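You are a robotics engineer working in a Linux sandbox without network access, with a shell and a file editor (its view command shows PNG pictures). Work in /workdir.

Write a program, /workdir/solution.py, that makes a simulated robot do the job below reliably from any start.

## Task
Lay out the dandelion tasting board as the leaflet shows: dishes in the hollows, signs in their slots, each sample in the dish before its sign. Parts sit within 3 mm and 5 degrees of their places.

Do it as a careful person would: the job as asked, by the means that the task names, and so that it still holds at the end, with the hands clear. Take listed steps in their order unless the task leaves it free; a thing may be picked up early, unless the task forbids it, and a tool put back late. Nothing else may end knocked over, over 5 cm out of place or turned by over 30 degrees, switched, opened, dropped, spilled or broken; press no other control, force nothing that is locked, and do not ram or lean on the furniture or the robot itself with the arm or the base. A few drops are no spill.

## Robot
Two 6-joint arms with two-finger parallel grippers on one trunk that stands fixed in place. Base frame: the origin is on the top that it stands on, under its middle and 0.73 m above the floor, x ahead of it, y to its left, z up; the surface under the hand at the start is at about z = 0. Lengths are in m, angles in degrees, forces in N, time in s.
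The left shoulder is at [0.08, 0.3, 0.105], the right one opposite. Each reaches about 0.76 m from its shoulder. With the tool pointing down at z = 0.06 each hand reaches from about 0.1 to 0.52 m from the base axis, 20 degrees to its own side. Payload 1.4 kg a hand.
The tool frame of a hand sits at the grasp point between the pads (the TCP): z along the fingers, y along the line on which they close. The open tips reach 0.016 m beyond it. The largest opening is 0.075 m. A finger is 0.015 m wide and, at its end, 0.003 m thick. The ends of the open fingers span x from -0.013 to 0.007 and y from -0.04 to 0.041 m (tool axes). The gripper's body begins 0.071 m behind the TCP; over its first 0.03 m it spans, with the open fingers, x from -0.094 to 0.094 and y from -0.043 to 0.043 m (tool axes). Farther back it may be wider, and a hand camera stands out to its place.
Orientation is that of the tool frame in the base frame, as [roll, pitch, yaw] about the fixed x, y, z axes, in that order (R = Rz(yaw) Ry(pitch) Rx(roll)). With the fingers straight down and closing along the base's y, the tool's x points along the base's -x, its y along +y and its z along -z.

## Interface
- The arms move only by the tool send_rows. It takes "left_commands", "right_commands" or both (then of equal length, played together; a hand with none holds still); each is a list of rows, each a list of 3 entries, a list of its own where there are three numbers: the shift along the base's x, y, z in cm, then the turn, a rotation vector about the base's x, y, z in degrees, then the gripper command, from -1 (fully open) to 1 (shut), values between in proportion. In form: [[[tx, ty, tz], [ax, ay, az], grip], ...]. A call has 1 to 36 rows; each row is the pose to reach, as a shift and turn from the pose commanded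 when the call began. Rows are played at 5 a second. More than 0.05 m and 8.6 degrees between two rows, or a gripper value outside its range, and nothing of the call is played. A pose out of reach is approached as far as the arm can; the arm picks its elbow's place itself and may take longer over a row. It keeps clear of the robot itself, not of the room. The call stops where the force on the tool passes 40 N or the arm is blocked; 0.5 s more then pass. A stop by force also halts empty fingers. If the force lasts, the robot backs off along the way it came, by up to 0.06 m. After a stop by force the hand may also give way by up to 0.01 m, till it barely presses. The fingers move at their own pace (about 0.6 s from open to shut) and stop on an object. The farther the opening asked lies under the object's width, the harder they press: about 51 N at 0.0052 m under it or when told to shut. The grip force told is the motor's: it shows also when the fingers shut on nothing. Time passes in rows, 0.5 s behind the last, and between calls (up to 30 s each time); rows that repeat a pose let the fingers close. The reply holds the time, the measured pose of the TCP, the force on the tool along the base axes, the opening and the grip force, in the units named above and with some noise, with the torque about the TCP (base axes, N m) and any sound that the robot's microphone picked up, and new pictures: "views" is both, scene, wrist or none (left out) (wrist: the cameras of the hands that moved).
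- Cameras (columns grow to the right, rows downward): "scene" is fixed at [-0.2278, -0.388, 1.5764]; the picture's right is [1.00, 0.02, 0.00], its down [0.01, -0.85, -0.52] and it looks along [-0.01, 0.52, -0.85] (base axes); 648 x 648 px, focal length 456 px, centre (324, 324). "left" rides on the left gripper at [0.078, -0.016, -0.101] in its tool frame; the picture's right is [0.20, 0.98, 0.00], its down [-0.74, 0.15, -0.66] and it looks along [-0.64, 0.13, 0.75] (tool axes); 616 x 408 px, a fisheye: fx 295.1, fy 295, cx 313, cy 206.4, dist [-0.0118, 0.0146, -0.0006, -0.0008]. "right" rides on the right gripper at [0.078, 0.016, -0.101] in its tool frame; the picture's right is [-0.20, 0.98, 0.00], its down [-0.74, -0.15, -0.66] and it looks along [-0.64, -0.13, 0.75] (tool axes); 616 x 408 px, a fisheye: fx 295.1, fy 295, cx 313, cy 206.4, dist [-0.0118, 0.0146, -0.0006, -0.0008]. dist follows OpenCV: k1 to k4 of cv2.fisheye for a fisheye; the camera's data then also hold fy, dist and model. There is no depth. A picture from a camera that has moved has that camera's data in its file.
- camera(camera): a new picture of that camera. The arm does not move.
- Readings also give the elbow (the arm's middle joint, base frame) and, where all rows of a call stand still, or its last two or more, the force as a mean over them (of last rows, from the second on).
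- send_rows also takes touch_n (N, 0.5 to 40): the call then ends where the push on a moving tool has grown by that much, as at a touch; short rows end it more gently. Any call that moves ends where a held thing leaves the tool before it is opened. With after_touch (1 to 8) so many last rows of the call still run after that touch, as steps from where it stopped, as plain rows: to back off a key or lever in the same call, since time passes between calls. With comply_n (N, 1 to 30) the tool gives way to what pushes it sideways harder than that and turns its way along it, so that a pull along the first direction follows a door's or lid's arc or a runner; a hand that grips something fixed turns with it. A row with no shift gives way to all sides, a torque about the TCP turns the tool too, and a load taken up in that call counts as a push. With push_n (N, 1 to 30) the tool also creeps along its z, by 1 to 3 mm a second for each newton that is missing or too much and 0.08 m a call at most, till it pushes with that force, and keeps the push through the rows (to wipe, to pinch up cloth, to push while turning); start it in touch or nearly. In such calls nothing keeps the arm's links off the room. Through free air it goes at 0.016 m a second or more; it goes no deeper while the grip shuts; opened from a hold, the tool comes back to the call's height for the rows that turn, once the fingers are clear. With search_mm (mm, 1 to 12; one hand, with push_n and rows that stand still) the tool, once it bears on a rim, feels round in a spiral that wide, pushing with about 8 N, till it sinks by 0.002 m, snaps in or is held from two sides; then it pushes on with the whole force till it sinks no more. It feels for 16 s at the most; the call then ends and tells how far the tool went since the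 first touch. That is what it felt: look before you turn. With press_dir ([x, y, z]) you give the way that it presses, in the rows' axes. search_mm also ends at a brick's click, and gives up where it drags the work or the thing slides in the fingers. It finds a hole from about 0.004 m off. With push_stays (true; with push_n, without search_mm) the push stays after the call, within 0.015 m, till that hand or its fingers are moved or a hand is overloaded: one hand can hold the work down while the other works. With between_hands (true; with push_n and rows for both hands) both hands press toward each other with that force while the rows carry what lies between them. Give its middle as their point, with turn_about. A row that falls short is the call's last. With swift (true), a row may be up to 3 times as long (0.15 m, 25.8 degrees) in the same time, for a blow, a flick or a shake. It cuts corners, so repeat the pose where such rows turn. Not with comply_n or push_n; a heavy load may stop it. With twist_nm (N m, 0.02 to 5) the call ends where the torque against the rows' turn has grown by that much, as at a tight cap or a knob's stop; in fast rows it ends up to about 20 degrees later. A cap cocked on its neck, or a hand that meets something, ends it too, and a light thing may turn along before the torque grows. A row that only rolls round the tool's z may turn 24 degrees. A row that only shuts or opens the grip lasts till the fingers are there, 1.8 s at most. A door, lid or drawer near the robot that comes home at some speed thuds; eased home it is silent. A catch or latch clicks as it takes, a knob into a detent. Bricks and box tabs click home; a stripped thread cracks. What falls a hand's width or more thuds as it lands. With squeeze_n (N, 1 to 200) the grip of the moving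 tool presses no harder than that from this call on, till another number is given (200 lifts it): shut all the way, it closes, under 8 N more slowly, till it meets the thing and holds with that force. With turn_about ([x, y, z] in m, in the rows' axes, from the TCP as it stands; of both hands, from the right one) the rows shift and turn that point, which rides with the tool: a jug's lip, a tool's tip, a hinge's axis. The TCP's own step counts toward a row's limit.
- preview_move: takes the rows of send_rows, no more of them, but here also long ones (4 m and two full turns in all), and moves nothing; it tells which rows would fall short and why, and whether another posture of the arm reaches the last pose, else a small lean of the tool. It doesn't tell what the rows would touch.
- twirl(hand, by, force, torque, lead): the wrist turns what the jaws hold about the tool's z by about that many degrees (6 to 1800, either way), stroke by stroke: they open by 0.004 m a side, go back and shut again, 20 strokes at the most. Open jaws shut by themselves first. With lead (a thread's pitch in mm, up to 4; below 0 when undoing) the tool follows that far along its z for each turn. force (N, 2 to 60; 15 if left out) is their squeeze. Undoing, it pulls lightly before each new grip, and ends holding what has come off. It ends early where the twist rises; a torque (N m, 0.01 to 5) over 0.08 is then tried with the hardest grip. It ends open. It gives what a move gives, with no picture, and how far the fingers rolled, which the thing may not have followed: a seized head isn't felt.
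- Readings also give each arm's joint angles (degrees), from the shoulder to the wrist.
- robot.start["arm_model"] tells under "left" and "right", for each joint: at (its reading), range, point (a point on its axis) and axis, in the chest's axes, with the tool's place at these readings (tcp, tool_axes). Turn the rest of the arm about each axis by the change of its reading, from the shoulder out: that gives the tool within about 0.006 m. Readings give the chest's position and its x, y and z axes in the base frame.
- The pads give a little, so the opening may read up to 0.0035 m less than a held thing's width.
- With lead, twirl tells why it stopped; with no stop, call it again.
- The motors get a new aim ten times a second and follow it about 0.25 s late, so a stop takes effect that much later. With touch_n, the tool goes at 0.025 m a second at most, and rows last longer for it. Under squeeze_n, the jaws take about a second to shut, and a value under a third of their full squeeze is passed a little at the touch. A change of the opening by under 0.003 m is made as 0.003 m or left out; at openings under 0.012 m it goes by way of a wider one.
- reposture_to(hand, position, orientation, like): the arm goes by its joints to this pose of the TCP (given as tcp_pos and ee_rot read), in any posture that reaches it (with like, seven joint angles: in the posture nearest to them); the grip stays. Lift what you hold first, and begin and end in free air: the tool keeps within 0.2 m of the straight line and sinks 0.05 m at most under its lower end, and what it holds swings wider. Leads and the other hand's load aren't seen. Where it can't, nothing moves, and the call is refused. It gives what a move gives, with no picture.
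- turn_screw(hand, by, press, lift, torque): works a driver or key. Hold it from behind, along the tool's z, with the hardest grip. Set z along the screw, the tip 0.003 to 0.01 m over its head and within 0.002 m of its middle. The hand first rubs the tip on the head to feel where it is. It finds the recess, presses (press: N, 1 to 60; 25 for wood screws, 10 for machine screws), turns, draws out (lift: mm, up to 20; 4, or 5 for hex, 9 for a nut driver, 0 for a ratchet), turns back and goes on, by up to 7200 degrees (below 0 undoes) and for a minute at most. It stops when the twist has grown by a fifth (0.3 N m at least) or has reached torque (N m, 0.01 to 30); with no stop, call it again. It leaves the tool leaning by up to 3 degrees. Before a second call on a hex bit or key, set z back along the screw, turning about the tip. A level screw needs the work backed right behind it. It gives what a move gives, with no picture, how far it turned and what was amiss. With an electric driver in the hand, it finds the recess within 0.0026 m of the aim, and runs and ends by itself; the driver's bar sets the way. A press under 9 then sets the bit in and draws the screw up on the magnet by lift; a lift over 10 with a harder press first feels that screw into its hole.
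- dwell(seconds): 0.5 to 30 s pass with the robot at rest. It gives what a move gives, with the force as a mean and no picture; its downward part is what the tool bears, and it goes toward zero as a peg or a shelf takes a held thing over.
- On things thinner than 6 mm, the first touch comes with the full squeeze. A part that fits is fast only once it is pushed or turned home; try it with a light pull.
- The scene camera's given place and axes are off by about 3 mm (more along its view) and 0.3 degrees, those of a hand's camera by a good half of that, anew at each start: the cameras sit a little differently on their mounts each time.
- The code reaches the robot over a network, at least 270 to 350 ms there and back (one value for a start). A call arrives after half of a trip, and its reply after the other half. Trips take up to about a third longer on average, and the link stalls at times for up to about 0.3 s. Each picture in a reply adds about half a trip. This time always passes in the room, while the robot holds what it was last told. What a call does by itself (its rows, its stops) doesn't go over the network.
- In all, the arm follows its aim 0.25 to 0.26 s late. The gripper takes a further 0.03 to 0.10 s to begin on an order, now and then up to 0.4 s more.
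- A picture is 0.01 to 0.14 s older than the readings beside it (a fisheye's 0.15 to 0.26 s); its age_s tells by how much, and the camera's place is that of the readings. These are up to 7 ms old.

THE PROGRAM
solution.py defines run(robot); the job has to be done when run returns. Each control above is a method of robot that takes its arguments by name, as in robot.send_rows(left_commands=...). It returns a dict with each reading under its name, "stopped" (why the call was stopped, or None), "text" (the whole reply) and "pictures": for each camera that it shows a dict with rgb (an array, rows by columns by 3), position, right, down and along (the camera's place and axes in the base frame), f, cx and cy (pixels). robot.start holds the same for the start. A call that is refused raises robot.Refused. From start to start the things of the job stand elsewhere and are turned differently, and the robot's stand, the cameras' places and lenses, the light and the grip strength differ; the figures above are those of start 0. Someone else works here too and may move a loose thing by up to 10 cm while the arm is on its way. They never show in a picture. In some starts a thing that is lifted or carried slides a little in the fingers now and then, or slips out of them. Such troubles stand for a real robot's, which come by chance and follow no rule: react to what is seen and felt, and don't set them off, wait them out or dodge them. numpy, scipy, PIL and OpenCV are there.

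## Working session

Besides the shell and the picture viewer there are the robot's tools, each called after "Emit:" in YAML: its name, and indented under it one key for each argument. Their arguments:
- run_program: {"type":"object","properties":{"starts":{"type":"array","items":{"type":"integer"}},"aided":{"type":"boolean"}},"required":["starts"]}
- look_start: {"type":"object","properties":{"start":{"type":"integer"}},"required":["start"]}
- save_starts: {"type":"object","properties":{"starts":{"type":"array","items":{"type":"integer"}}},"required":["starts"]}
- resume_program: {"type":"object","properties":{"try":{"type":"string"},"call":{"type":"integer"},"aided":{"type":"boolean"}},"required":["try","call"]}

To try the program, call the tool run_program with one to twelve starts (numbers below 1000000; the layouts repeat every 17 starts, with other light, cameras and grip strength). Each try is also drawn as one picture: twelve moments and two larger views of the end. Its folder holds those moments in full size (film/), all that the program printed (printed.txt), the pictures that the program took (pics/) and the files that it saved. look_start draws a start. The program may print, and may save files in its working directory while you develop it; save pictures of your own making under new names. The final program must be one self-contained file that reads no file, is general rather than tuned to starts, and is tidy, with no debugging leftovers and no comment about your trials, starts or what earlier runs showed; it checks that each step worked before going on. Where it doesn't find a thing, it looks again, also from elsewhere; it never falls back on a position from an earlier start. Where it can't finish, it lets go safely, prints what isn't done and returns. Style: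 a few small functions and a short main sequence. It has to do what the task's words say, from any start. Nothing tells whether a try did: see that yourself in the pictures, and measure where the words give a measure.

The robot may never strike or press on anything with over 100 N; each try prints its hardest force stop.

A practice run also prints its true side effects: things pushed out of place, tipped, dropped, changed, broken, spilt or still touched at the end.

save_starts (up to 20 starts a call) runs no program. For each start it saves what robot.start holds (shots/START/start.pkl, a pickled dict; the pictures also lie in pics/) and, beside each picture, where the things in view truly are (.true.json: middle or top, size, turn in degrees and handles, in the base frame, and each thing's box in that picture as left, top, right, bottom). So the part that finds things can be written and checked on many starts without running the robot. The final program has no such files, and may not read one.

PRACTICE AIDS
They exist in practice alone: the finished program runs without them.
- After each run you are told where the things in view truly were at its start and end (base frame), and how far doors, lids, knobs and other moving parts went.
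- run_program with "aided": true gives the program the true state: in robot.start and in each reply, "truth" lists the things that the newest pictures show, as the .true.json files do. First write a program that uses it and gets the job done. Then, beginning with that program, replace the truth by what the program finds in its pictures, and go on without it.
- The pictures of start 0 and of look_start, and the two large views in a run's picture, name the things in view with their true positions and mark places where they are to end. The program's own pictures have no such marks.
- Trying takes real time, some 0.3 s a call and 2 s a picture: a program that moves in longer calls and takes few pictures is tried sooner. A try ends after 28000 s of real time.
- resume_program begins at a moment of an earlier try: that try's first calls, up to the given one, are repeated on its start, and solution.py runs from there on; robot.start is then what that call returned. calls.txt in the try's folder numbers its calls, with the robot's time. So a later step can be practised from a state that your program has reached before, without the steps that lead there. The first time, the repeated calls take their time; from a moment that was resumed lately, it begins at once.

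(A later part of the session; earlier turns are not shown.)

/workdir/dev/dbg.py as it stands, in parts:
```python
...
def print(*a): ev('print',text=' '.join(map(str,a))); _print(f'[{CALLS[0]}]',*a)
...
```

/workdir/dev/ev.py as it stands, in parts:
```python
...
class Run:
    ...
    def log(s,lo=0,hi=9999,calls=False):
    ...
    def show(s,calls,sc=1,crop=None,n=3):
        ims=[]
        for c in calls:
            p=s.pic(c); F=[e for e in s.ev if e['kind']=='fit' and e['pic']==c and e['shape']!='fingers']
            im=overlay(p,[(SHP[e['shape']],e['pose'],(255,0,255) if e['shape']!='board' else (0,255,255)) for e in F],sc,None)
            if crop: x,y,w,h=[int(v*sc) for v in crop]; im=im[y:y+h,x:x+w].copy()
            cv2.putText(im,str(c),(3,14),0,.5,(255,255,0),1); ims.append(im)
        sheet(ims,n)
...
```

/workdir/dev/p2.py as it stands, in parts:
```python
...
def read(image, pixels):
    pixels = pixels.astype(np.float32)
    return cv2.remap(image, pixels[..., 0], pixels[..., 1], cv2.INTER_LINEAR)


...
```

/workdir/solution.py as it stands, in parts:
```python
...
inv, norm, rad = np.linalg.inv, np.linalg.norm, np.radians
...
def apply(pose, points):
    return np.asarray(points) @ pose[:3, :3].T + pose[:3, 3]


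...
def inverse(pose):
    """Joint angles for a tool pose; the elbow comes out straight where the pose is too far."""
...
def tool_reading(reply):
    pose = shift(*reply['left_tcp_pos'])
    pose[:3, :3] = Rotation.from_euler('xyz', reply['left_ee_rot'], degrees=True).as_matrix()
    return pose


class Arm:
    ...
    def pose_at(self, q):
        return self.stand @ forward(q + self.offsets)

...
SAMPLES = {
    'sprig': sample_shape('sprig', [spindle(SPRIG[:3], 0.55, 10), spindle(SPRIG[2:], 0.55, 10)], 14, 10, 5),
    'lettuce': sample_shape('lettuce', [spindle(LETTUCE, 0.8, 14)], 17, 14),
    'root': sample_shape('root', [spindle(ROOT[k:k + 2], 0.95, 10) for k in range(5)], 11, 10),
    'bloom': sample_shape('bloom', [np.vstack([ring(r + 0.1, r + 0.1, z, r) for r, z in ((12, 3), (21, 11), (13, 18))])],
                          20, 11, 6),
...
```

Emit:
run_program:
  starts: [0,1,3,15]
  aided: true

```text
start 0: the program ran to its end; ended at 1937 s after 893 calls; force stops 1, the hardest at 41 N; side effects: tb dish2 is still touched; picture: runs/011_start0/film.png
truly, at the start (base frame, m): tasting board middle [0.414, 0.311, 0.013], turned -81.0 degrees; tasting dish middle [0.248, 0.547, 0.011], turned -97.0 degrees; lettuce sign middle [0.438, -0.004, 0.038], turned -87.0 degrees; lettuce heart middle [0.203, 0.115, 0.014], turned 19.0 degrees; tasting dish middle [0.222, 0.635, 0.011], turned -105.0 degrees; leaf sign middle [0.491, 0.059, 0.038], turned -87.0 degrees; dandelion leaf sprig middle [0.228, 0.43, 0.01], turned -89.0 degrees; tasting dish middle [0.464, 0.556, 0.011], turned -83.0 degrees; flower sign middle [0.494, -0.001, 0.038], turned -87.0 degrees; dandelion bloom middle [0.311, 0.076, 0.009], turned -68.0 degrees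; tasting dish middle [0.458, 0.67, 0.011], turned -79.0 degrees; root sign middle [0.435, 0.056, 0.038], turned -87.0 degrees; root stick middle [0.219, 0.25, 0.01], turned 72.0 degrees; mill hopper middle [0.452, -0.255, 0.023], turned -90.0 degrees; grounds drawer middle [0.298, -0.246, 0.024], turned -86.0 degrees; spindle cap middle [0.377, -0.135, 0.009], turned -90.0 degrees
truly, at the end (base frame, m): tasting board middle [0.414, 0.31, 0.013], turned -81.0 degrees; tasting dish middle [0.414, 0.188, 0.031], turned -81.0 degrees; lettuce sign middle [0.457, 0.438, 0.042], turned -83.0 degrees; lettuce heart middle [0.123, 0.625, 0.167], turned 78.0 degrees; tasting dish middle [0.401, 0.226, 0.045], turned 110.0 degrees; leaf sign middle [0.469, 0.359, 0.042], turned -82.0 degrees; dandelion leaf sprig middle [0.308, 0.256, 0.031], turned -158.0 degrees; tasting dish middle [0.123, 0.625, 0.16], turned -11.0 degrees; flower sign middle [0.481, 0.28, 0.042], turned -81.0 degrees; dandelion bloom middle [0.311, 0.076, 0.009], turned -68.0 degrees; tasting dish middle [0.312, 0.259, 0.029], turned -79.0 degrees; root sign middle [0.494, 0.2, 0.042], turned -83.0 degrees; root stick middle [0.219, 0.25, 0.01], turned 72.0 degrees; mill hopper middle [0.452, -0.255, 0.023], turned -90.0 degrees; grounds drawer middle [0.298, -0.246, 0.024], turned -86.0 degrees; spindle cap middle [0.377, -0.135, 0.009], turned -90.0 degrees
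[221] the dish is no longer where it was
[693] the arm stopped: stopped in row 4 (left hand): the force on the tool passed its limit at 41 N (the readings are from after the stop); the commanded pose is now the measured one
[783] the sprig is not between the fingers
[786] not done: sprig
[890] the lettuce is not to be seen
ption occurred:

Traceback (most recent call last):
  File "solution.py", line 992, in run
    try: _run(spy)
         ~~~~^^^^^
  File "solution.py", line 932, in run
    if not lay(bench, part):
           ~~~^^^^^^^^^^^^^
  File "solution.py", line 972, in lay
    return _lay(b,part,*a)
  File "solution.py", line 923, in lay
    let_go(bench)
    ~~~~~~^^^^^^^
  File "solution.py", line 906, in let_go
    arm.slide(shift(z=CLEAR) @ arm.pose())
    ~~~~~~~~~^^^^^^^^^^^^^^^^^^^^^^^^^^^^^
  File "solution.py", line 197, in slide
    self.play(self.rows_along(lambda share: self.joints_for(between(start, goal, share)), pace))
    ~~~~~~~~~^^^^^^^^^^^^^^^^^^^^^^^^^^^^^^^^^^^^^^^^^^^^^^^^^^^^^^^^^^^^^^^^^^^^^^^^^^^^^^^^^^^
  File "solution.py", line 179, in play
    raise Trouble(f"the arm stopped: {self.reply['stopped'] or 'out of reach'}")
<run_path>.Trouble: the arm stopped: out of reach

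dis(-1.1,-0.5,z20,0d,t0) dis(-8.0,39.1,z24,11d,t157) dis-- dis-- rooS(0.2,-1.2,z10,-2d,t0) bloS(-0.1,-0.1,z10,0d,t0) sprS(0.4,-0.2,z10,-1d,t0) letS(0.9,-0.3,z10,-2d,t0) blo-- roo-- spr-- let--
calls 892 pics 206 cpu 67

start 1: the program ran to its end; ended at 3601 s after 1593 calls; force stops 2, the hardest at 41 N; side effects: none; picture: runs/011_start1/film.png
truly, at the start (base frame, m): tasting board middle [0.428, 0.309, 0.013], turned -86.0 degrees; tasting dish middle [0.284, 0.55, 0.011], turned -91.0 degrees; lettuce sign middle [0.419, 0.025, 0.038], turned -99.0 degrees; lettuce heart middle [0.334, 0.024, 0.014], turned -19.0 degrees; tasting dish middle [0.253, 0.646, 0.011], turned -94.0 degrees; leaf sign middle [0.484, 0.076, 0.038], turned -99.0 degrees; dandelion leaf sprig middle [0.263, 0.37, 0.01], turned -108.0 degrees; tasting dish middle [0.409, 0.545, 0.011], turned -71.0 degrees; flower sign middle [0.475, 0.017, 0.038], turned -99.0 degrees; dandelion bloom middle [0.24, 0.121, 0.009], turned -116.0 degrees; tasting dish middle [0.551, 0.603, 0.011], turned -85.0 degrees; root sign middle [0.428, 0.085, 0.038], turned -99.0 degrees; root stick middle [0.281, 0.207, 0.01], turned 95.0 degrees; mill hopper middle [0.452, -0.255, 0.023], turned -90.0 degrees; grounds drawer middle [0.298, -0.246, 0.024], turned -86.0 degrees; spindle cap middle [0.377, -0.135, 0.009], turned -90.0 degrees
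truly, at the end (base frame, m): tasting board middle [0.432, 0.31, 0.013], turned -90.0 degrees; tasting dish middle [0.413, 0.191, 0.031], turned -90.0 degrees; lettuce sign middle [0.495, 0.43, 0.042], turned -91.0 degrees; lettuce heart middle [0.329, 0.307, 0.013], turned 84.0 degrees; tasting dish middle [0.414, 0.27, 0.031], turned -90.0 degrees; leaf sign middle [0.495, 0.35, 0.042], turned -91.0 degrees; dandelion leaf sprig middle [0.437, 0.348, 0.051], turned 152.0 degrees; tasting dish middle [0.422, 0.361, 0.037], turned -108.0 degrees; flower sign middle [0.494, 0.27, 0.042], turned -91.0 degrees; dandelion bloom middle [0.412, 0.274, 0.033], turned -161.0 degrees; tasting dish middle [0.264, 0.359, 0.011], turned -64.0 degrees; root stick middle [0.272, 0.246, 0.01], turned 67.0 degrees; mill hopper middle [0.452, -0.255, 0.023], turned -90.0 degrees; grounds drawer middle [0.298, -0.246, 0.024], turned -86.0 degrees; spindle cap middle [0.377, -0.135, 0.009], turned -90.0 degrees; tasting leaflet middle [0.636, 0.32, 0.133], turned -90.0 degrees
[716] the sprig is not between the fingers
[728] the arm stopped: stopped in row 5 (left hand): the held thing left the tool; the commanded pose is now the measured one
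[750] the arm stopped: stopped in row 2 (left hand): the force on the tool passed its limit at 41 N (the readings are from after the stop); the commanded pose is now the measured one
[780] the arm stopped: stopped in row 2 (left hand): the force on the tool passed its limit at 40 N (the readings are from after the stop); the commanded pose is now the measured one
[783] not done: sprig
[901] the lettuce is not to be seen
[954] the lettuce is not to be seen
[1007] the lettuce is not to be seen
[1060] the lettuce is not to be seen
[1063] not done: lettuce
[1121] the root is not between the fingers
[1151] the root is not between the fingers
[1181] the root is not between the fingers
[1281] the root is not between the fingers
[1284] not done: root
[1592] not done: bloom
dis(-1.0,1.0,z20,0d,t0) dis(-0.0,0.0,z20,0d,t0) dis-- dis(8.0,11.0,z26,-18d,t0) rooS(0.4,0.0,z10,0d,t0) bloS(0.4,0.0,z10,-1d,t0) sprS(1.4,-0.0,z10,-1d,t0) letS(1.4,0.0,z10,-1d,t0) roo-- blo(-2.0,4.0,z24,-161d,t0) let-- spr(23.0,-2.0,z30,152d,t14)
calls 1592 pics 352 cpu 97

start 3: the program ran to its end; ended at 2344 s after 1059 calls; force stops 4, the hardest at 42 N; side effects: none; picture: runs/011_start3/film.png
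truly, at the start (base frame, m): tasting board middle [0.362, 0.366, 0.013], turned -94.0 degrees; tasting dish middle [0.232, 0.602, 0.011], turned -96.0 degrees; lettuce sign middle [0.383, 0.054, 0.038], turned -74.0 degrees; lettuce heart middle [0.261, 0.032, 0.014], turned -35.0 degrees; tasting dish middle [0.17, 0.705, 0.011], turned -58.0 degrees; leaf sign middle [0.42, 0.127, 0.038], turned -74.0 degrees; dandelion leaf sprig middle [0.177, 0.386, 0.01], turned -57.0 degrees; tasting dish middle [0.395, 0.599, 0.011], turned -90.0 degrees; flower sign middle [0.436, 0.069, 0.038], turned -74.0 degrees; dandelion bloom middle [0.134, 0.165, 0.009], turned -86.0 degrees; tasting dish middle [0.432, 0.681, 0.011], turned -80.0 degrees; root sign middle [0.366, 0.111, 0.038], turned -74.0 degrees; root stick middle [0.201, 0.227, 0.01], turned 82.0 degrees; mill hopper middle [0.402, -0.205, 0.023], turned -90.0 degrees; tasting leaflet middle [0.578, 0.371, 0.133], turned -91.0 degrees; grounds drawer middle [0.248, -0.196, 0.024], turned -86.0 degrees
truly, at the end (base frame, m): tasting board middle [0.362, 0.366, 0.013], turned -94.0 degrees; tasting dish middle [0.335, 0.247, 0.031], turned -94.0 degrees; lettuce sign middle [0.432, 0.481, 0.042], turned -94.0 degrees; lettuce heart middle [0.18, 0.159, 0.027], turned -74.0 degrees; tasting dish middle [0.346, 0.407, 0.031], turned -94.0 degrees; leaf sign middle [0.427, 0.401, 0.042], turned -96.0 degrees; dandelion leaf sprig middle [0.342, 0.411, 0.034], turned -3.0 degrees; tasting dish middle [0.34, 0.327, 0.031], turned -94.0 degrees; flower sign middle [0.421, 0.322, 0.042], turned -94.0 degrees; dandelion bloom middle [0.133, 0.164, 0.009], turned -86.0 degrees; tasting dish middle [0.171, 0.158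, 0.02], turned -168.0 degrees; root sign middle [0.416, 0.242, 0.042], turned -94.0 degrees; root stick middle [0.199, 0.229, 0.01], turned 98.0 degrees; mill hopper middle [0.402, -0.205, 0.023], turned -90.0 degrees; grounds drawer middle [0.248, -0.196, 0.024], turned -86.0 degrees; burr spindle middle [0.397, -0.505, 0.073], turned -90.0 degrees
[654] the arm stopped: stopped in row 2 (left hand): the force on the tool passed its limit at 40 N (the readings are from after the stop); the commanded pose is now the measured one
[676] the arm stopped: stopped in row 2 (left hand): the force on the tool passed its limit at 41 N (the readings are from after the stop); the commanded pose is now the measured one
[702] the arm stopped: stopped in row 2 (left hand): the force on the tool passed its limit at 42 N (the readings are from after the stop); the commanded pose is now the measured one
[726] the arm stopped: stopped in row 2 (left hand): the force on the tool passed its limit at 40 N (the readings are from after the stop); the commanded pose is now the measured one
[729] not done: sprig
[825] the lettuce is not to be seen
[878] the lettuce is not to be seen
[931] the lettuce is not to be seen
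[987] the lettuce is not to be seen
[990] not done: lettuce
[1021] the root is not between the fingers
[1055] the root is not between the fingers
, in run
    if not lay(bench, part):
           ~~~^^^^^^^^^^^^^
  File "solution.py", line 972, in lay
    return _lay(b,part,*a)
  File "solution.py", line 923, in lay
    let_go(bench)
    ~~~~~~^^^^^^^
  File "solution.py", line 908, in let_go
    arm.slide(above(arm, shift(z=-CLEAR) @ arm.pose(), 0.07), 0.02)
    ~~~~~~~~~^^^^^^^^^^^^^^^^^^^^^^^^^^^^^^^^^^^^^^^^^^^^^^^^^^^^^^
  File "solution.py", line 197, in slide
    self.play(self.rows_along(lambda share: self.joints_for(between(start, goal, share)), pace))
    ~~~~~~~~~^^^^^^^^^^^^^^^^^^^^^^^^^^^^^^^^^^^^^^^^^^^^^^^^^^^^^^^^^^^^^^^^^^^^^^^^^^^^^^^^^^^
  File "solution.py", line 179, in play
    raise Trouble(f"the arm stopped: {self.reply['stopped'] or 'out of reach'}")
<run_path>.Trouble: the arm stopped: stopped in row 2 (left hand): the arm was blocked (arm near the robot's body); the commanded pose is now the measured one

dis-- dis(-0.6,-0.6,z20,0d,t0) dis(-1.2,-0.4,z20,0d,t0) dis(-0.8,-0.2,z20,0d,t0) rooS(0.9,0.1,z10,0d,t0) bloS(0.3,0.2,z10,0d,t0) sprS(0.8,-0.6,z10,-2d,t0) letS(0.2,-0.4,z10,0d,t0) let-- blo-- roo-- spr(-5.1,3.5,z24,1d,t0)
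calls 1058 pics 268 cpu 79

start 15: the program ran to its end; ended at 1720 s after 781 calls; force stops 0; side effects: tb dish2 is still touched; picture: runs/011_start15/film.png
truly, at the start (base frame, m): tasting board middle [0.393, 0.376, 0.013], turned -90.0 degrees; tasting dish middle [0.178, 0.565, 0.011], turned -84.0 degrees; lettuce sign middle [0.432, 0.022, 0.038], turned -70.0 degrees; lettuce heart middle [0.291, 0.035, 0.014], turned 26.0 degrees; tasting dish middle [0.294, 0.655, 0.011], turned -106.0 degrees; leaf sign middle [0.464, 0.098, 0.038], turned -70.0 degrees; dandelion leaf sprig middle [0.19, 0.424, 0.01], turned -52.0 degrees; tasting dish middle [0.464, 0.606, 0.011], turned -83.0 degrees; flower sign middle [0.485, 0.042, 0.038], turned -70.0 degrees; dandelion bloom middle [0.284, 0.12, 0.009], turned -122.0 degrees; tasting dish middle [0.516, 0.71, 0.011], turned -58.0 degrees; root sign middle [0.412, 0.079, 0.038], turned -70.0 degrees; root stick middle [0.261, 0.323, 0.01], turned 83.0 degrees; mill hopper middle [0.452, -0.205, 0.023], turned -90.0 degrees; grounds drawer middle [0.298, -0.196, 0.024], turned -86.0 degrees; burr spindle middle [0.447, -0.505, 0.073], turned -90.0 degrees
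truly, at the end (base frame, m): tasting board middle [0.393, 0.376, 0.013], turned -90.0 degrees; tasting dish middle [0.375, 0.256, 0.031], turned -90.0 degrees; lettuce sign middle [0.455, 0.496, 0.042], turned -92.0 degrees; lettuce heart middle [0.291, 0.035, 0.014], turned 26.0 degrees; tasting dish middle [0.376, 0.336, 0.031], turned -90.0 degrees; leaf sign middle [0.455, 0.416, 0.042], turned -91.0 degrees; dandelion leaf sprig middle [0.353, 0.444, 0.101], turned 21.0 degrees; tasting dish middle [0.349, 0.442, 0.099], turned -71.0 degrees; flower sign middle [0.455, 0.336, 0.042], turned -91.0 degrees; dandelion bloom middle [0.284, 0.12, 0.009], turned -122.0 degrees; tasting dish middle [0.374, 0.496, 0.031], turned -90.0 degrees; root sign middle [0.456, 0.256, 0.042], turned -90.0 degrees; root stick middle [0.261, 0.323, 0.01], turned 83.0 degrees; mill hopper middle [0.452, -0.205, 0.023], turned -90.0 degrees; grounds drawer middle [0.298, -0.196, 0.024], turned -86.0 degrees; burr spindle middle [0.447, -0.505, 0.073], turned -90.0 degrees
[771] the sprig is no longer where it was
[778] the sprig is no longer where it was
ption occurred:

Traceback (most recent call last):
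  File "solution.py", line 992, in run
    try: _run(spy)
         ~~~~^^^^^
  File "solution.py", line 932, in run
    if not lay(bench, part):
           ~~~^^^^^^^^^^^^^
  File "solution.py", line 972, in lay
    return _lay(b,part,*a)
  File "solution.py", line 923, in lay
    let_go(bench)
    ~~~~~~^^^^^^^
  File "solution.py", line 906, in let_go
    arm.slide(shift(z=CLEAR) @ arm.pose())
    ~~~~~~~~~^^^^^^^^^^^^^^^^^^^^^^^^^^^^^
  File "solution.py", line 197, in slide
    self.play(self.rows_along(lambda share: self.joints_for(between(start, goal, share)), pace))
    ~~~~~~~~~^^^^^^^^^^^^^^^^^^^^^^^^^^^^^^^^^^^^^^^^^^^^^^^^^^^^^^^^^^^^^^^^^^^^^^^^^^^^^^^^^^^
  File "solution.py", line 179, in play
    raise Trouble(f"the arm stopped: {self.reply['stopped'] or 'out of reach'}")
<run_path>.Trouble: the arm stopped: out of reach

dis(-0.0,0.0,z20,0d,t0) dis(1.0,0.0,z20,0d,t0) dis(-26.0,26.0,z73,19d,t17) dis(-1.0,0.0,z20,0d,t0) rooS(1.4,0.0,z10,0d,t0) bloS(0.4,0.0,z10,-1d,t0) sprS(0.4,-0.0,z10,-1d,t0) letS(0.4,0.0,z10,-2d,t0) let-- blo-- roo-- spr(-22.0,28.0,z78,21d,t17)
calls 780 pics 161 cpu 60
```

```bash
cd /workdir/dev; python3 - <<'E'
exec(open('ev.py').read().split("if __name__")[0])
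for n in ('011_start15','011_start3'):
    R=Run(n); c=[e['call'] for e in R.ev if e['kind']=='lay' and e['name']=='sprig'][0]; print(n); R.log(c,c+ (75 if n.endswith('15') else 95))
E
```

```text
011_start15
707 LAY sprig
711   fit pick sprig s0.74 n74 moved [-1.1  1.2 -0.7 -0.1  0.2 -3.1] err [-1.66 -0.06 -1.76] -3.2 tilt 0/0.3
719   reach 8 [-0.48  0.06 -0.34] goal [190.1  421.45  51.97] tilt 0
720   fit pick sprig s0.68 n68 moved [ 1.   0.7 -0.5 -0.   0.2 -0.6] err [-0.53 -0.5  -2.29] -3.8 tilt 0/0.5
722   reach 2 [-0.18  0.21  0.32] goal [191.24 420.97  19.42] tilt 0
723   fit pick sprig s0.71 n72 moved [ 2.8  0.5 -0.7 -0.   0.3  2.2] err [ 1.51 -2.59 -3.01] -1.6 tilt 0/0.7
725   reach 2 [ 0.42 -0.6   0.52] goal [193.41 418.9   18.69] tilt 1
726    call 7 lay/pick/grip [194.3 415.8  16.8] F [-0.8, 0.2, 0.9] op 0.0305 3.3 
729   fit refit_held sprig s0.85 n64 moved [ 1.3  0.1  0.2 -0.   5.  -0.5] err [ 2.79 -4.13 -3.29] -1.2 tilt 1/5.9
732   fit refit_held sprig s0.77 n57 moved [ 0.2 -0.1  0.1  0.1  0.4  0.2] err [ 5.2   0.37 -2.94] -0.7 tilt 6/0.4
732   fit sight_board board s0.91 n156 moved [ 2.9  1.1  0.4 -0.1  0.1 -0.1] err [0.72 0.97 0.35] -0.1 tilt 0/0.1
740   reach 8 [-0.24  0.01  0.54] goal [375.97 417.06  76.22] tilt 5
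741   fit refit_held sprig s0.83 n62 moved [0.7 0.1 0.2 0.1 3.3 0.6] err [ 6.89  0.18 -2.19] -0.6 tilt 6/3.2
741   fit sight_board board s0.93 n135 moved [ 3.4  1.3  0.4  0.   0.1 -0.3] err [1.2  1.08 0.42] -0.3 tilt 0/0.1
745   reach 4 [0.08 0.57 0.04] goal [374.61 417.08  68.1 ] tilt 9
746   fit refit_held sprig s0.88 n67 moved [0.4 0.1 0.4 0.1 2.  0.2] err [ 8.28  0.8  -1.34] 0.1 tilt 9/2.1
746   fit sight_board board s0.93 n156 moved [ 2.1  2.2  0.4 -0.   0.   0.2] err [-0.15  1.98  0.36] 0.3 tilt 0/0.0
754   reach 8 [ 1.35 -0.16 -0.33] goal [371.7  417.76  66.5 ] tilt 11
755   fit refit_held sprig s0.82 n65 moved [-0.3  0.5 -0.2  0.1  1.4  1.2] err [ 8.02  1.23 -1.45] 0.2 tilt 12/1.1
755   fit sight_board board s0.98 n163 moved [1.9 2.2 0.1 0.  0.1 0.1] err [-0.33  1.95  0.13] 0.2 tilt 0/0.1
763   reach 8 [1.86 0.53 0.33] goal [371.41 417.35  43.52] tilt 12
764   fit refit_held sprig s0.73 n61 moved [-3.   0.1 -1.6  0.1  5.6  0.7] err [ 4.52  1.54 -7.36] -1.0 tilt 5/5.1
765    call 7 put/let_go/grip [374.3 415.7  40.3] F [1.0, 0.9, 0.1] op 0.034 0.2 
771   fit pick sprig s0.44 n35 moved [-4.  -0.3  0.2 -0.   0.   4.6] err [ 19.89   9.63 -55.88] 1.1 tilt 15/0.1
771 PRINT the sprig is no longer where it was
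772    call 7 lay/let_go/grip [360.2 431.3  95.2] F [-0.7, -0.8, -0.2] op 0.0343 0.0 
778   fit pick sprig s0.31 n26 moved [-3.9  1.3  0.3 -0.   0.  -5.4] err [ 14.71   3.24 -53.1 ] -9.1 tilt 15/0.0
778 PRINT the sprig is no longer where it was
779    call 7 lay/let_go/grip [363.6 443.6  95.1] F [-0.4, -0.1, -0.8] op 0.0346 0.1 
011_start3
567 LAY sprig
571   fit pick sprig s0.70 n70 moved [-0.2  0.3 -0.5 -0.   0.2 -2.3] err [-0.61  0.73 -1.54] -4.6 tilt 0/0.2
575   reach 4 [ 0.79 -0.24 -0.45] goal [177.86 384.07  52.19] tilt 0
576   fit pick sprig s0.71 n71 moved [ 1.1 -0.2 -0.7 -0.   0.2  1.4] err [-0.22 -0.39 -2.25] -3.2 tilt 0/0.4
580   reach 4 [-0.04  0.01  0.29] goal [178.34 382.95  19.46] tilt 0
581   fit pick sprig s0.73 n74 moved [ 2.8  0.6 -0.4 -0.   0.2  2.1] err [ 1.7  -2.56 -2.66] -1.1 tilt 0/0.6
585   reach 4 [-0.27  0.17  0.06] goal [180.37 380.8   19.04] tilt 1
586    call 7 lay/pick/grip [180.9 383.6  18.9] F [-0.8, 1.2, 0.5] op 0.0299 5.7 
589   fit refit_held sprig s0.61 n46 moved [-1.4  0.9 -0.8  0.1  3.5  0.5] err [ 1.84 -1.52 -2.83] -1.9 tilt 1/4.0
592   fit refit_held sprig s0.76 n57 moved [ 2.6 -0.6  0.  -0.   0.9  0.6] err [ 6.54  0.81 -3.82] -1.4 tilt 4/0.6
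592   fit sight_board board s0.89 n149 moved [ 2.8  0.9  0.2 -0.1  0.1 -0.5] err [1.78 0.95 0.24] -0.7 tilt 0/0.1
600   reach 8 [-0.01 -0.4  -0.06] goal [349.03 407.92  76.8 ] tilt 5
601   fit refit_held sprig s0.77 n59 moved [ 0.3  0.2 -0.6  0.   3.7  0.8] err [ 8.16  1.06 -4.61] 0.1 tilt 5/3.6
601   fit sight_board board s0.93 n131 moved [ 3.6  1.2  0.3  0.1  0.2 -0.3] err [2.68 1.14 0.32] -0.5 tilt 0/0.2
609   reach 8 [-0.78  0.52 -0.28] goal [347.99 407.93  69.55] tilt 8
610   fit refit_held sprig s0.88 n70 moved [1.9 0.2 0.4 0.1 3.1 0.3] err [10.64  1.07 -3.74] 0.6 tilt 9/3.4
610   fit sight_board board s0.90 n137 moved [ 2.   1.7  0.   0.   0.2 -0. ] err [1.06 1.73 0.01] -0.3 tilt 0/0.2
618   reach 8 [1.8  0.3  0.25] goal [343.13 408.55  67.59] tilt 11
619   fit refit_held sprig s0.84 n68 moved [ 0.4  0.1 -0.1  0.1  0.3  0.3] err [11.46  2.29 -3.  ] 0.0 tilt 13/0.3
619   fit sight_board board s0.93 n150 moved [2.  2.2 0.4 0.1 0.2 0.1] err [1.1  2.28 0.41] -0.1 tilt 0/0.2
627   reach 8 [ 3.4   0.7  -0.06] goal [342.54 409.04  45.12] tilt 12
628   fit refit_held sprig s0.80 n68 moved [-1.9  0.3 -1.1  0.1  4.1  0.1] err [ 8.37  2.51 -7.88] -0.1 tilt 4/3.7
629    call 7 put/let_go/grip [344.3 413.   45.3] F [2.2, -0.3, 0.4] op 0.0342 0.0 
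635   fit pick sprig s0.72 n72 moved [ 2.3 -0.8 -0.5 -0.   0.2 -0.6] err [ 0.52  0.29 -3.14] -1.1 tilt 0/0.4
641   reach 6 [ 0.58  0.03 -0.44] goal [345.59 406.04  74.58] tilt 0
642   fit pick sprig s0.66 n66 moved [-0.9 -0.2 -0.8 -0.1  0.2  2.4] err [-0.35  0.13 -3.93] 1.4 tilt 0/0.7
650   reach 8 [-0.42  4.6   8.25] goal [344.78 406.01  41.77] tilt 1
651   fit pick sprig s0.79 n80 moved [ 0.1  6.4 -1.1 -0.2  0.4 -2.8] err [  0.05  -0.45 -12.05] -1.5 tilt 17/1.0
654    call 2 _r/reach/slide [345.6 416.7  56.5] F [0.5, -2.0, 8.3] op 0.0526 2.0 stopped in row 2 (left hand): the force on the tool passed its limit at 40 N (the readings are from after the stop); the commanded pose is now the measured one
654 PRINT the arm stopped: stopped in row 2 (left hand): the force on the tool passed its limit at 40 N (the readings are from after the stop); the commanded pose is now the measured one
655    call 7 lay/let_go/grip [345.9 416.   57.5] F [0.6, 0.3, 0.5] op 0.0576 0.1 
661   fit pick sprig s0.70 n69 moved [ 1.3 -0.1 -0.7 -0.   0.2 -0.3] err [ 3.14 -0.07 -3.32] -1.4 tilt 0/0.4
```

```bash
cd /workdir/runs; ls -la --time-style=full-iso 011_start*/ev.pkl 011_start*/solution.py 011_start*/film.png | cut -c24-; for d in 011_start*; do ls -la --time-style=full-iso $d/pics | sed -n '4p;$p' | cut -c24-; done; cd /workdir/dev; python3 - <<'E'
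exec(open('ev.py').read().split("if __name__")[0])
R=Run('011_start15'); R.show([723,729,741,755,764,771],sc=1.5,crop=(130,0,380,330),n=3)
E
```

```text
t  81111538 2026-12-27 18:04:29.270323203 +0000 011_start0/ev.pkl
t   1196404 1970-01-01 00:00:00.000000000 +0000 011_start0/film.png
t     49573 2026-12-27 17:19:04.664587537 +0000 011_start0/solution.py
t 139607971 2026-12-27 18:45:26.290426836 +0000 011_start1/ev.pkl
t   1167861 1970-01-01 00:00:00.000000000 +0000 011_start1/film.png
t     49573 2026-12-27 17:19:04.790596727 +0000 011_start1/solution.py
t  67051948 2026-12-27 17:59:27.642310481 +0000 011_start15/ev.pkl
t   1164574 1970-01-01 00:00:00.000000000 +0000 011_start15/film.png
t     49573 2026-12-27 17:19:03.527033954 +0000 011_start15/solution.py
t 112697126 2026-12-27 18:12:02.942342339 +0000 011_start3/ev.pkl
t   1408745 1970-01-01 00:00:00.000000000 +0000 011_start3/film.png
t     49573 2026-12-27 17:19:04.627740661 +0000 011_start3/solution.py
t    276 1970-01-01 00:00:00.000000000 +0000 000_left.json
t 652866 1970-01-01 00:00:00.000000000 +0000 956_scene.png
t    276 1970-01-01 00:00:00.000000000 +0000 000_left.json
t 351469 1970-01-01 00:00:00.000000000 +0000 999_left.png
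t    276 1970-01-01 00:00:00.000000000 +0000 000_left.json
t 632633 1970-01-01 00:00:00.000000000 +0000 842_scene.png
t    273 1970-01-01 00:00:00.000000000 +0000 000_left.json
t 389361 1970-01-01 00:00:00.000000000 +0000 996_left.png
```

View /workdir/dev/m.png

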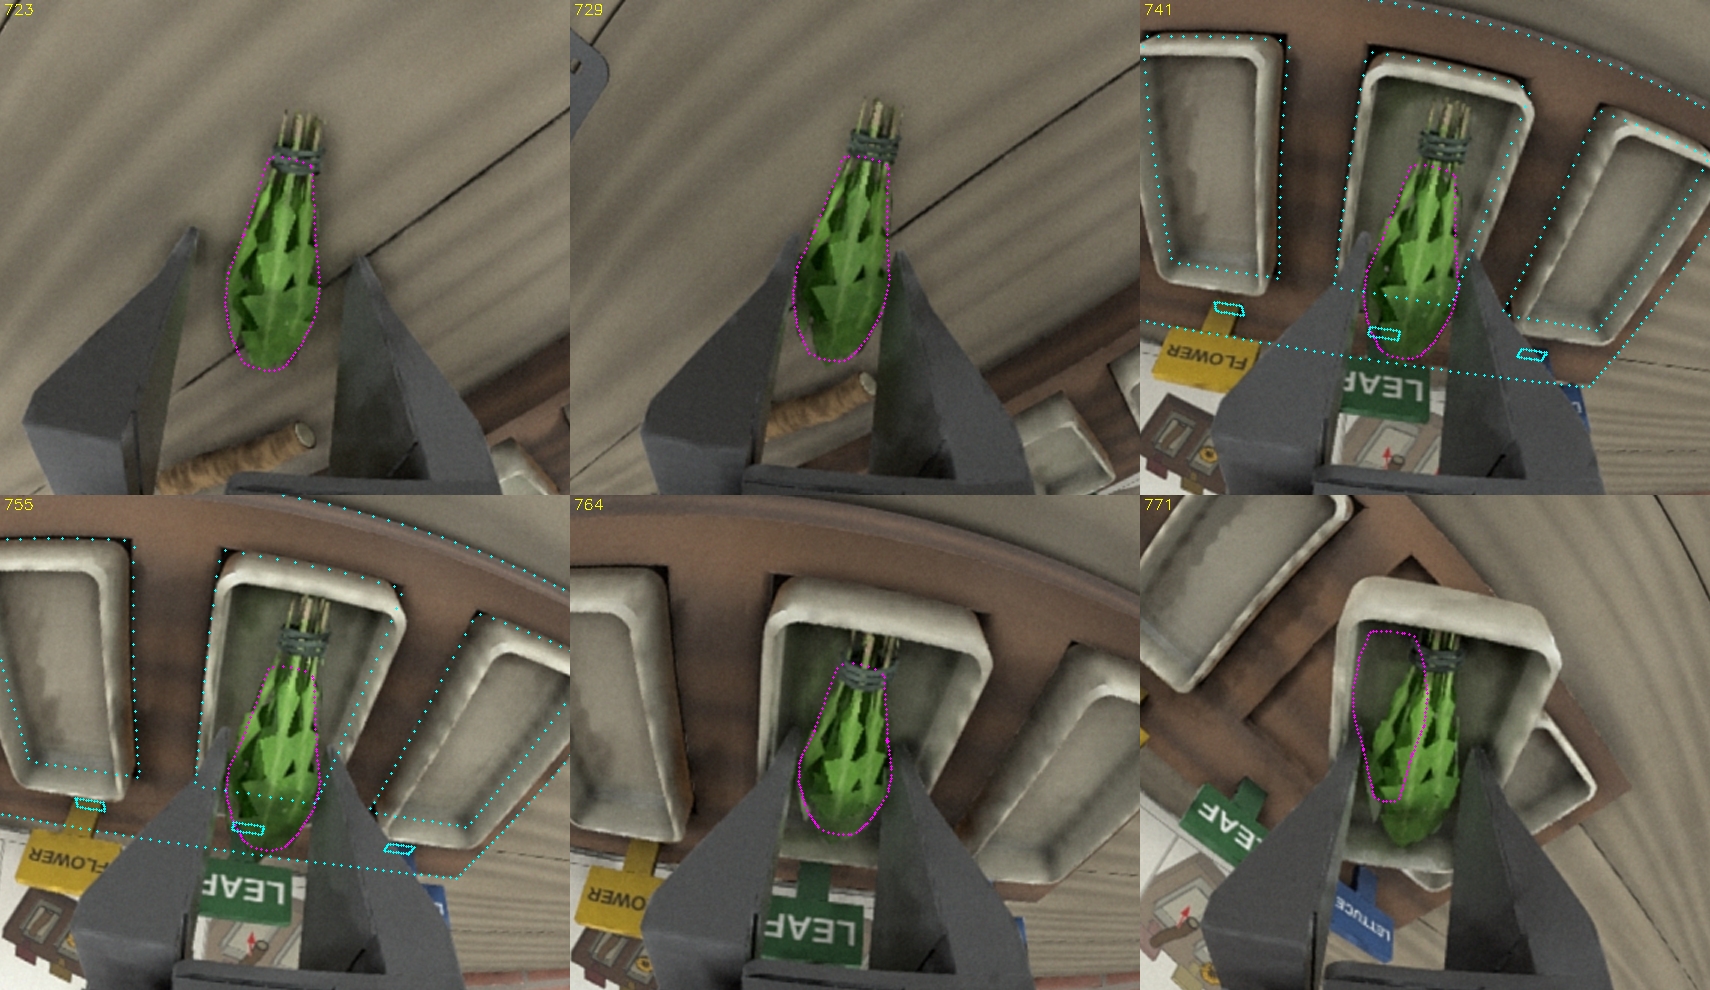

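```bash
cd /workdir/dev; df -h /workdir | tail -1; ls -la --time-style=full-iso ../runs/009_*/solution.py ../runs/009_*/*.pkl ../runs/010*/solution.py ../runs/010*/ev.pkl| cut -c36-; python3 - <<'E'
exec(open('ev.py').read().split("if __name__")[0])
its=collections.defaultdict(list); T=collections.Counter()
for n in ('011_start0','011_start1','011_start3','011_start15'):
    R=Run(n); part=None; C={e['call']:e for e in R.ev if e['kind']=='call'}
    for c,e in C.items():
        if c-1 in C: T['/'.join(e['who'][-3:-1])]+=(e['reply']['t']-C[c-1]['reply']['t'])/4
    for e in R.ev:
        if e['kind']=='lay': part=e['name']
        if e['kind']=='reach' and part not in SAMPLES:
            for k in range(e['calls']//2):
                r=C[e['call']-e['calls']+2*k+2]['reply']; its[k].append((R.a.pose_at(inverse(tool_reading(r)))-e['goal'])[:3,3]*1000)
        if e['kind']=='call' and part in SAMPLES and 'grip' in e['who']:
            r=e['reply']; P=R.a.pose_at(inverse(tool_reading(r))); tip=apply(P,(0,0,.016))*1000
            if 'lay' not in e['who'][-3:]: print(n[4:],e['call'],part,e['who'][-3],'tip',tip.round(0),'tilt %.0f'%np.degrees(np.arccos(-P[2,2])),'op',C[e['call']-1]['reply']['left_opening'],'->',r['left_opening'],r['left_grip_force'],'next',C[e['call']+1]['reply']['left_opening'])
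for k,v in its.items(): v=np.array(v); print(k,len(v),v.mean(0),v.std(0),np.percentile(norm(v,axis=1),[25,50,75,90]))
print({k:round(v) for k,v in T.most_common()})
for t in R.pics[711]['truth']+R.pics[2]['truth']+R.pics[10]['truth']:
    if any(k in t['name'] for k in ('heart','stick','sprig','bloom')): print(t)
E
```

```text
/dev/vda        252G  3.1G   79G   4% /
026-12-27 16:22:00.778063870 +0000 ../runs/009_start11/data.pkl
026-12-27 16:19:50.083790065 +0000 ../runs/009_start11/solution.py
026-12-27 16:21:36.126062831 +0000 ../runs/009_start12/data.pkl
026-12-27 16:19:25.708526990 +0000 ../runs/009_start12/solution.py
026-12-27 16:22:16.234064522 +0000 ../runs/009_start15/data.pkl
026-12-27 16:19:49.465402102 +0000 ../runs/009_start15/solution.py
026-12-27 16:21:52.050063502 +0000 ../runs/009_start2/data.pkl
026-12-27 16:19:27.162844700 +0000 ../runs/009_start2/solution.py
026-12-27 16:22:11.662064329 +0000 ../runs/009_start20/data.pkl
026-12-27 16:19:49.649852554 +0000 ../runs/009_start20/solution.py
026-12-27 16:22:12.978064385 +0000 ../runs/009_start5/data.pkl
026-12-27 16:19:50.156946947 +0000 ../runs/009_start5/solution.py
026-12-27 16:21:37.026062868 +0000 ../runs/009_start8/data.pkl
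026-12-27 16:19:27.232126460 +0000 ../runs/009_start8/solution.py
026-12-27 16:21:54.282063596 +0000 ../runs/009_start9/data.pkl
026-12-27 16:19:26.155164350 +0000 ../runs/009_start9/solution.py
026-12-27 17:03:56.450169977 +0000 ../runs/010_start0/ev.pkl
026-12-27 16:46:16.515444708 +0000 ../runs/010_start0/solution.py
start0 582 sprig pick tip [226. 427.   3.] tilt 0 op 0.0521 -> 0.0292 4.6 next 0.0292
start0 619 sprig let_go tip [210. 415.  12.] tilt 3 op 0.0292 -> 0.034 0.1 next 0.034
start0 636 sprig pick tip [191. 433.   3.] tilt 0 op 0.0521 -> 0.0289 5.4 next 0.0289
start0 665 sprig let_go tip [391. 349.  33.] tilt 3 op 0.0289 -> 0.0338 0.0 next 0.0338
start0 694 sprig let_go tip [397. 346.  43.] tilt 1 op 0.0524 -> 0.0572 0.3 next 0.0572
start0 717 sprig pick tip [400. 361.  28.] tilt 0 op 0.0524 -> 0.0262 6.7 next 0.0262
start0 752 sprig let_go tip [393. 351.  34.] tilt 14 op 0.0254 -> 0.0305 0.0 next 0.0305
start0 783 sprig pick tip [404. 347.  30.] tilt 1 op 0.0518 -> 0.0413 5.8 next 0.0464
start0 784 sprig let_go tip [404. 350.  31.] tilt 1 op 0.0413 -> 0.0464 0.0 next 0.0464
start0 801 lettuce pick tip [206. 115.   9.] tilt 1 op 0.0554 -> 0.034 3.9 next 0.034
start0 836 lettuce let_go tip [379. 426.  34.] tilt 7 op 0.034 -> 0.0359 0.0 next 0.0359
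start0 891 lettuce let_go tip [119. 627. 144.] tilt 6 op 0.037 -> 0.0367 0.1 next 0.0367
start1 726 sprig pick tip [193. 418.   3.] tilt 1 op 0.051 -> 0.0305 3.3 next 0.0305
start1 765 sprig let_go tip [376. 418.  28.] tilt 13 op 0.0305 -> 0.034 0.2 next 0.034
start1 772 sprig let_go tip [356. 433.  81.] tilt 4 op 0.0348 -> 0.0343 0.0 next 0.0346
start1 779 sprig let_go tip [360. 445.  81.] tilt 4 op 0.0348 -> 0.0346 0.1 next 0.0346
start3 586 sprig pick tip [180. 381.   3.] tilt 0 op 0.0511 -> 0.0299 5.7 next 0.0299
start3 629 sprig let_go tip [348. 408.  29.] tilt 12 op 0.0299 -> 0.0342 0.0 next 0.0349
start3 655 sprig let_go tip [346. 412.  44.] tilt 1 op 0.0526 -> 0.0576 0.1 next 0.0576
start3 677 sprig let_go tip [343. 413.  44.] tilt 1 op 0.0536 -> 0.0583 0.1 next 0.0587
start3 703 sprig let_go tip [345. 410.  43.] tilt 0 op 0.0536 -> 0.0583 0.0 next 0.0587
start3 727 sprig let_go tip [347. 407.  44.] tilt 1 op 0.0536 -> 0.0583 0.1 next 0.0583
start3 746 lettuce pick tip [263.  28.  10.] tilt 1 op 0.054 -> 0.0338 4.8 next 0.0338
start3 771 lettuce let_go tip [353. 487.  39.] tilt 8 op 0.0338 -> 0.0371 0.0 next 0.0371
start3 826 lettuce let_go tip [117. 624. 141.] tilt 6 op 0.0392 -> 0.0389 0.2 next 0.0389
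start3 879 lettuce let_go tip [117. 629. 144.] tilt 6 op 0.04 -> 0.0396 0.1 next 0.0396
start3 932 lettuce let_go tip [119. 627. 143.] tilt 6 op 0.0403 -> 0.0403 0.0 next 0.0403
start3 988 lettuce let_go tip [170. 167. 101.] tilt 0 op 0.0749 -> 0.0749 0.2 next 0.0749
start3 1021 root pick tip [198. 228.   1.] tilt 2 op 0.041 -> 0.0328 6.6 next 0.0378
start3 1022 root let_go tip [201. 228.   1.] tilt 2 op 0.0328 -> 0.0378 0.8 next 0.0374
start3 1055 root pick tip [198. 229.   1.] tilt 2 op 0.0407 -> 0.0302 8.3 next 0.0353
start3 1056 root let_go tip [200. 228.   1.] tilt 2 op 0.0302 -> 0.0353 1.1 next 0.0353
start15 726 sprig pick tip [193. 418.   3.] tilt 1 op 0.051 -> 0.0305 3.3 next 0.0305
start15 765 sprig let_go tip [376. 418.  28.] tilt 13 op 0.0305 -> 0.034 0.2 next 0.034
start15 772 sprig let_go tip [356. 433.  81.] tilt 4 op 0.0348 -> 0.0343 0.0 next 0.0346
start15 779 sprig let_go tip [360. 445.  81.] tilt 4 op 0.0348 -> 0.0346 0.1 next 0.0346
0 274 [ 0.09 -0.05 -0.15] [2.31 0.73 2.06] [0.74 1.23 2.04 3.86]
1 207 [-0.03  0.06  0.18] [0.75 0.59 1.08] [0.78 1.01 1.5  2.13]
2 153 [-0.11  0.02  0.03] [0.85 0.62 1.21] [0.85 1.22 1.78 2.49]
3 130 [-0.03 -0.04  0.13] [0.87 0.57 1.04] [0.82 1.23 1.72 2.3 ]
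{'_r/reach': 792, 'reach/slide': 319, 'travel/swing': 229, 'sweep/swing': 120, 'pick/look': 82, 'put/look': 73, 'sweep/look': 56, 'let_go/grip': 53, 'let_go/slide': 53, 'pick/slide': 46, 'pick/grip': 43, 'find/look': 30, 'calibrate/swing': 21, 'calibrate/look': 6}
{'name': 'lettuce heart', 'centre': [0.291, 0.035, 0.014], 'size': [0.084, 0.036, 0.028], 'yaw': 26.0, 'tilt': 0, 'foot_top_z': [0.0, 0.028]}
{'name': 'dandelion leaf sprig', 'centre': [0.19, 0.424, 0.01], 'size': [0.089, 0.032, 0.02], 'yaw': -52.0, 'tilt': 0, 'foot_top_z': [0.0, 0.02]}
{'name': 'dandelion bloom', 'centre': [0.284, 0.12, 0.009], 'size': [0.04, 0.04, 0.019], 'yaw': -122.0, 'tilt': 0, 'foot_top_z': [0.0, 0.019]}
{'name': 'root stick', 'centre': [0.261, 0.323, 0.01], 'size': [0.086, 0.023, 0.02], 'yaw': 83.0, 'tilt': 0, 'foot_top_z': [0.0, 0.02]}
{'name': 'lettuce heart', 'centre': [0.291, 0.035, 0.014], 'size': [0.084, 0.036, 0.028], 'yaw': 26.0, 'tilt': 0, 'foot_top_z': [0.0, 0.028]}
{'name': 'dandelion leaf sprig', 'centre': [0.19, 0.424, 0.01], 'size': [0.089, 0.032, 0.02], 'yaw': -52.0, 'tilt': 0, 'foot_top_z': [0.0, 0.02]}
{'name': 'dandelion bloom', 'centre': [0.284, 0.12, 0.009], 'size': [0.04, 0.04, 0.019], 'yaw': -122.0, 'tilt': 0, 'foot_top_z': [0.0, 0.019]}
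{'name': 'root stick', 'centre': [0.261, 0.323, 0.01], 'size': [0.086, 0.023, 0.02], 'yaw': 83.0, 'tilt': 0, 'foot_top_z': [0.0, 0.02]}
{'name': 'lettuce heart', 'centre': [0.291, 0.035, 0.014], 'size': [0.084, 0.036, 0.028], 'yaw': 26.0, 'tilt': 0, 'foot_top_z': [0.0, 0.028]}
{'name': 'dandelion leaf sprig', 'centre': [0.19, 0.424, 0.01], 'size': [0.089, 0.032, 0.02], 'yaw': -52.0, 'tilt': 0, 'foot_top_z': [0.0, 0.02]}
{'name': 'dandelion bloom', 'centre': [0.284, 0.12, 0.009], 'size': [0.04, 0.04, 0.019], 'yaw': -122.0, 'tilt': 0, 'foot_top_z': [0.0, 0.019]}
{'name': 'root stick', 'centre': [0.261, 0.323, 0.01], 'size': [0.086, 0.023, 0.02], 'yaw': 83.0, 'tilt': 0, 'foot_top_z': [0.0, 0.02]}
```

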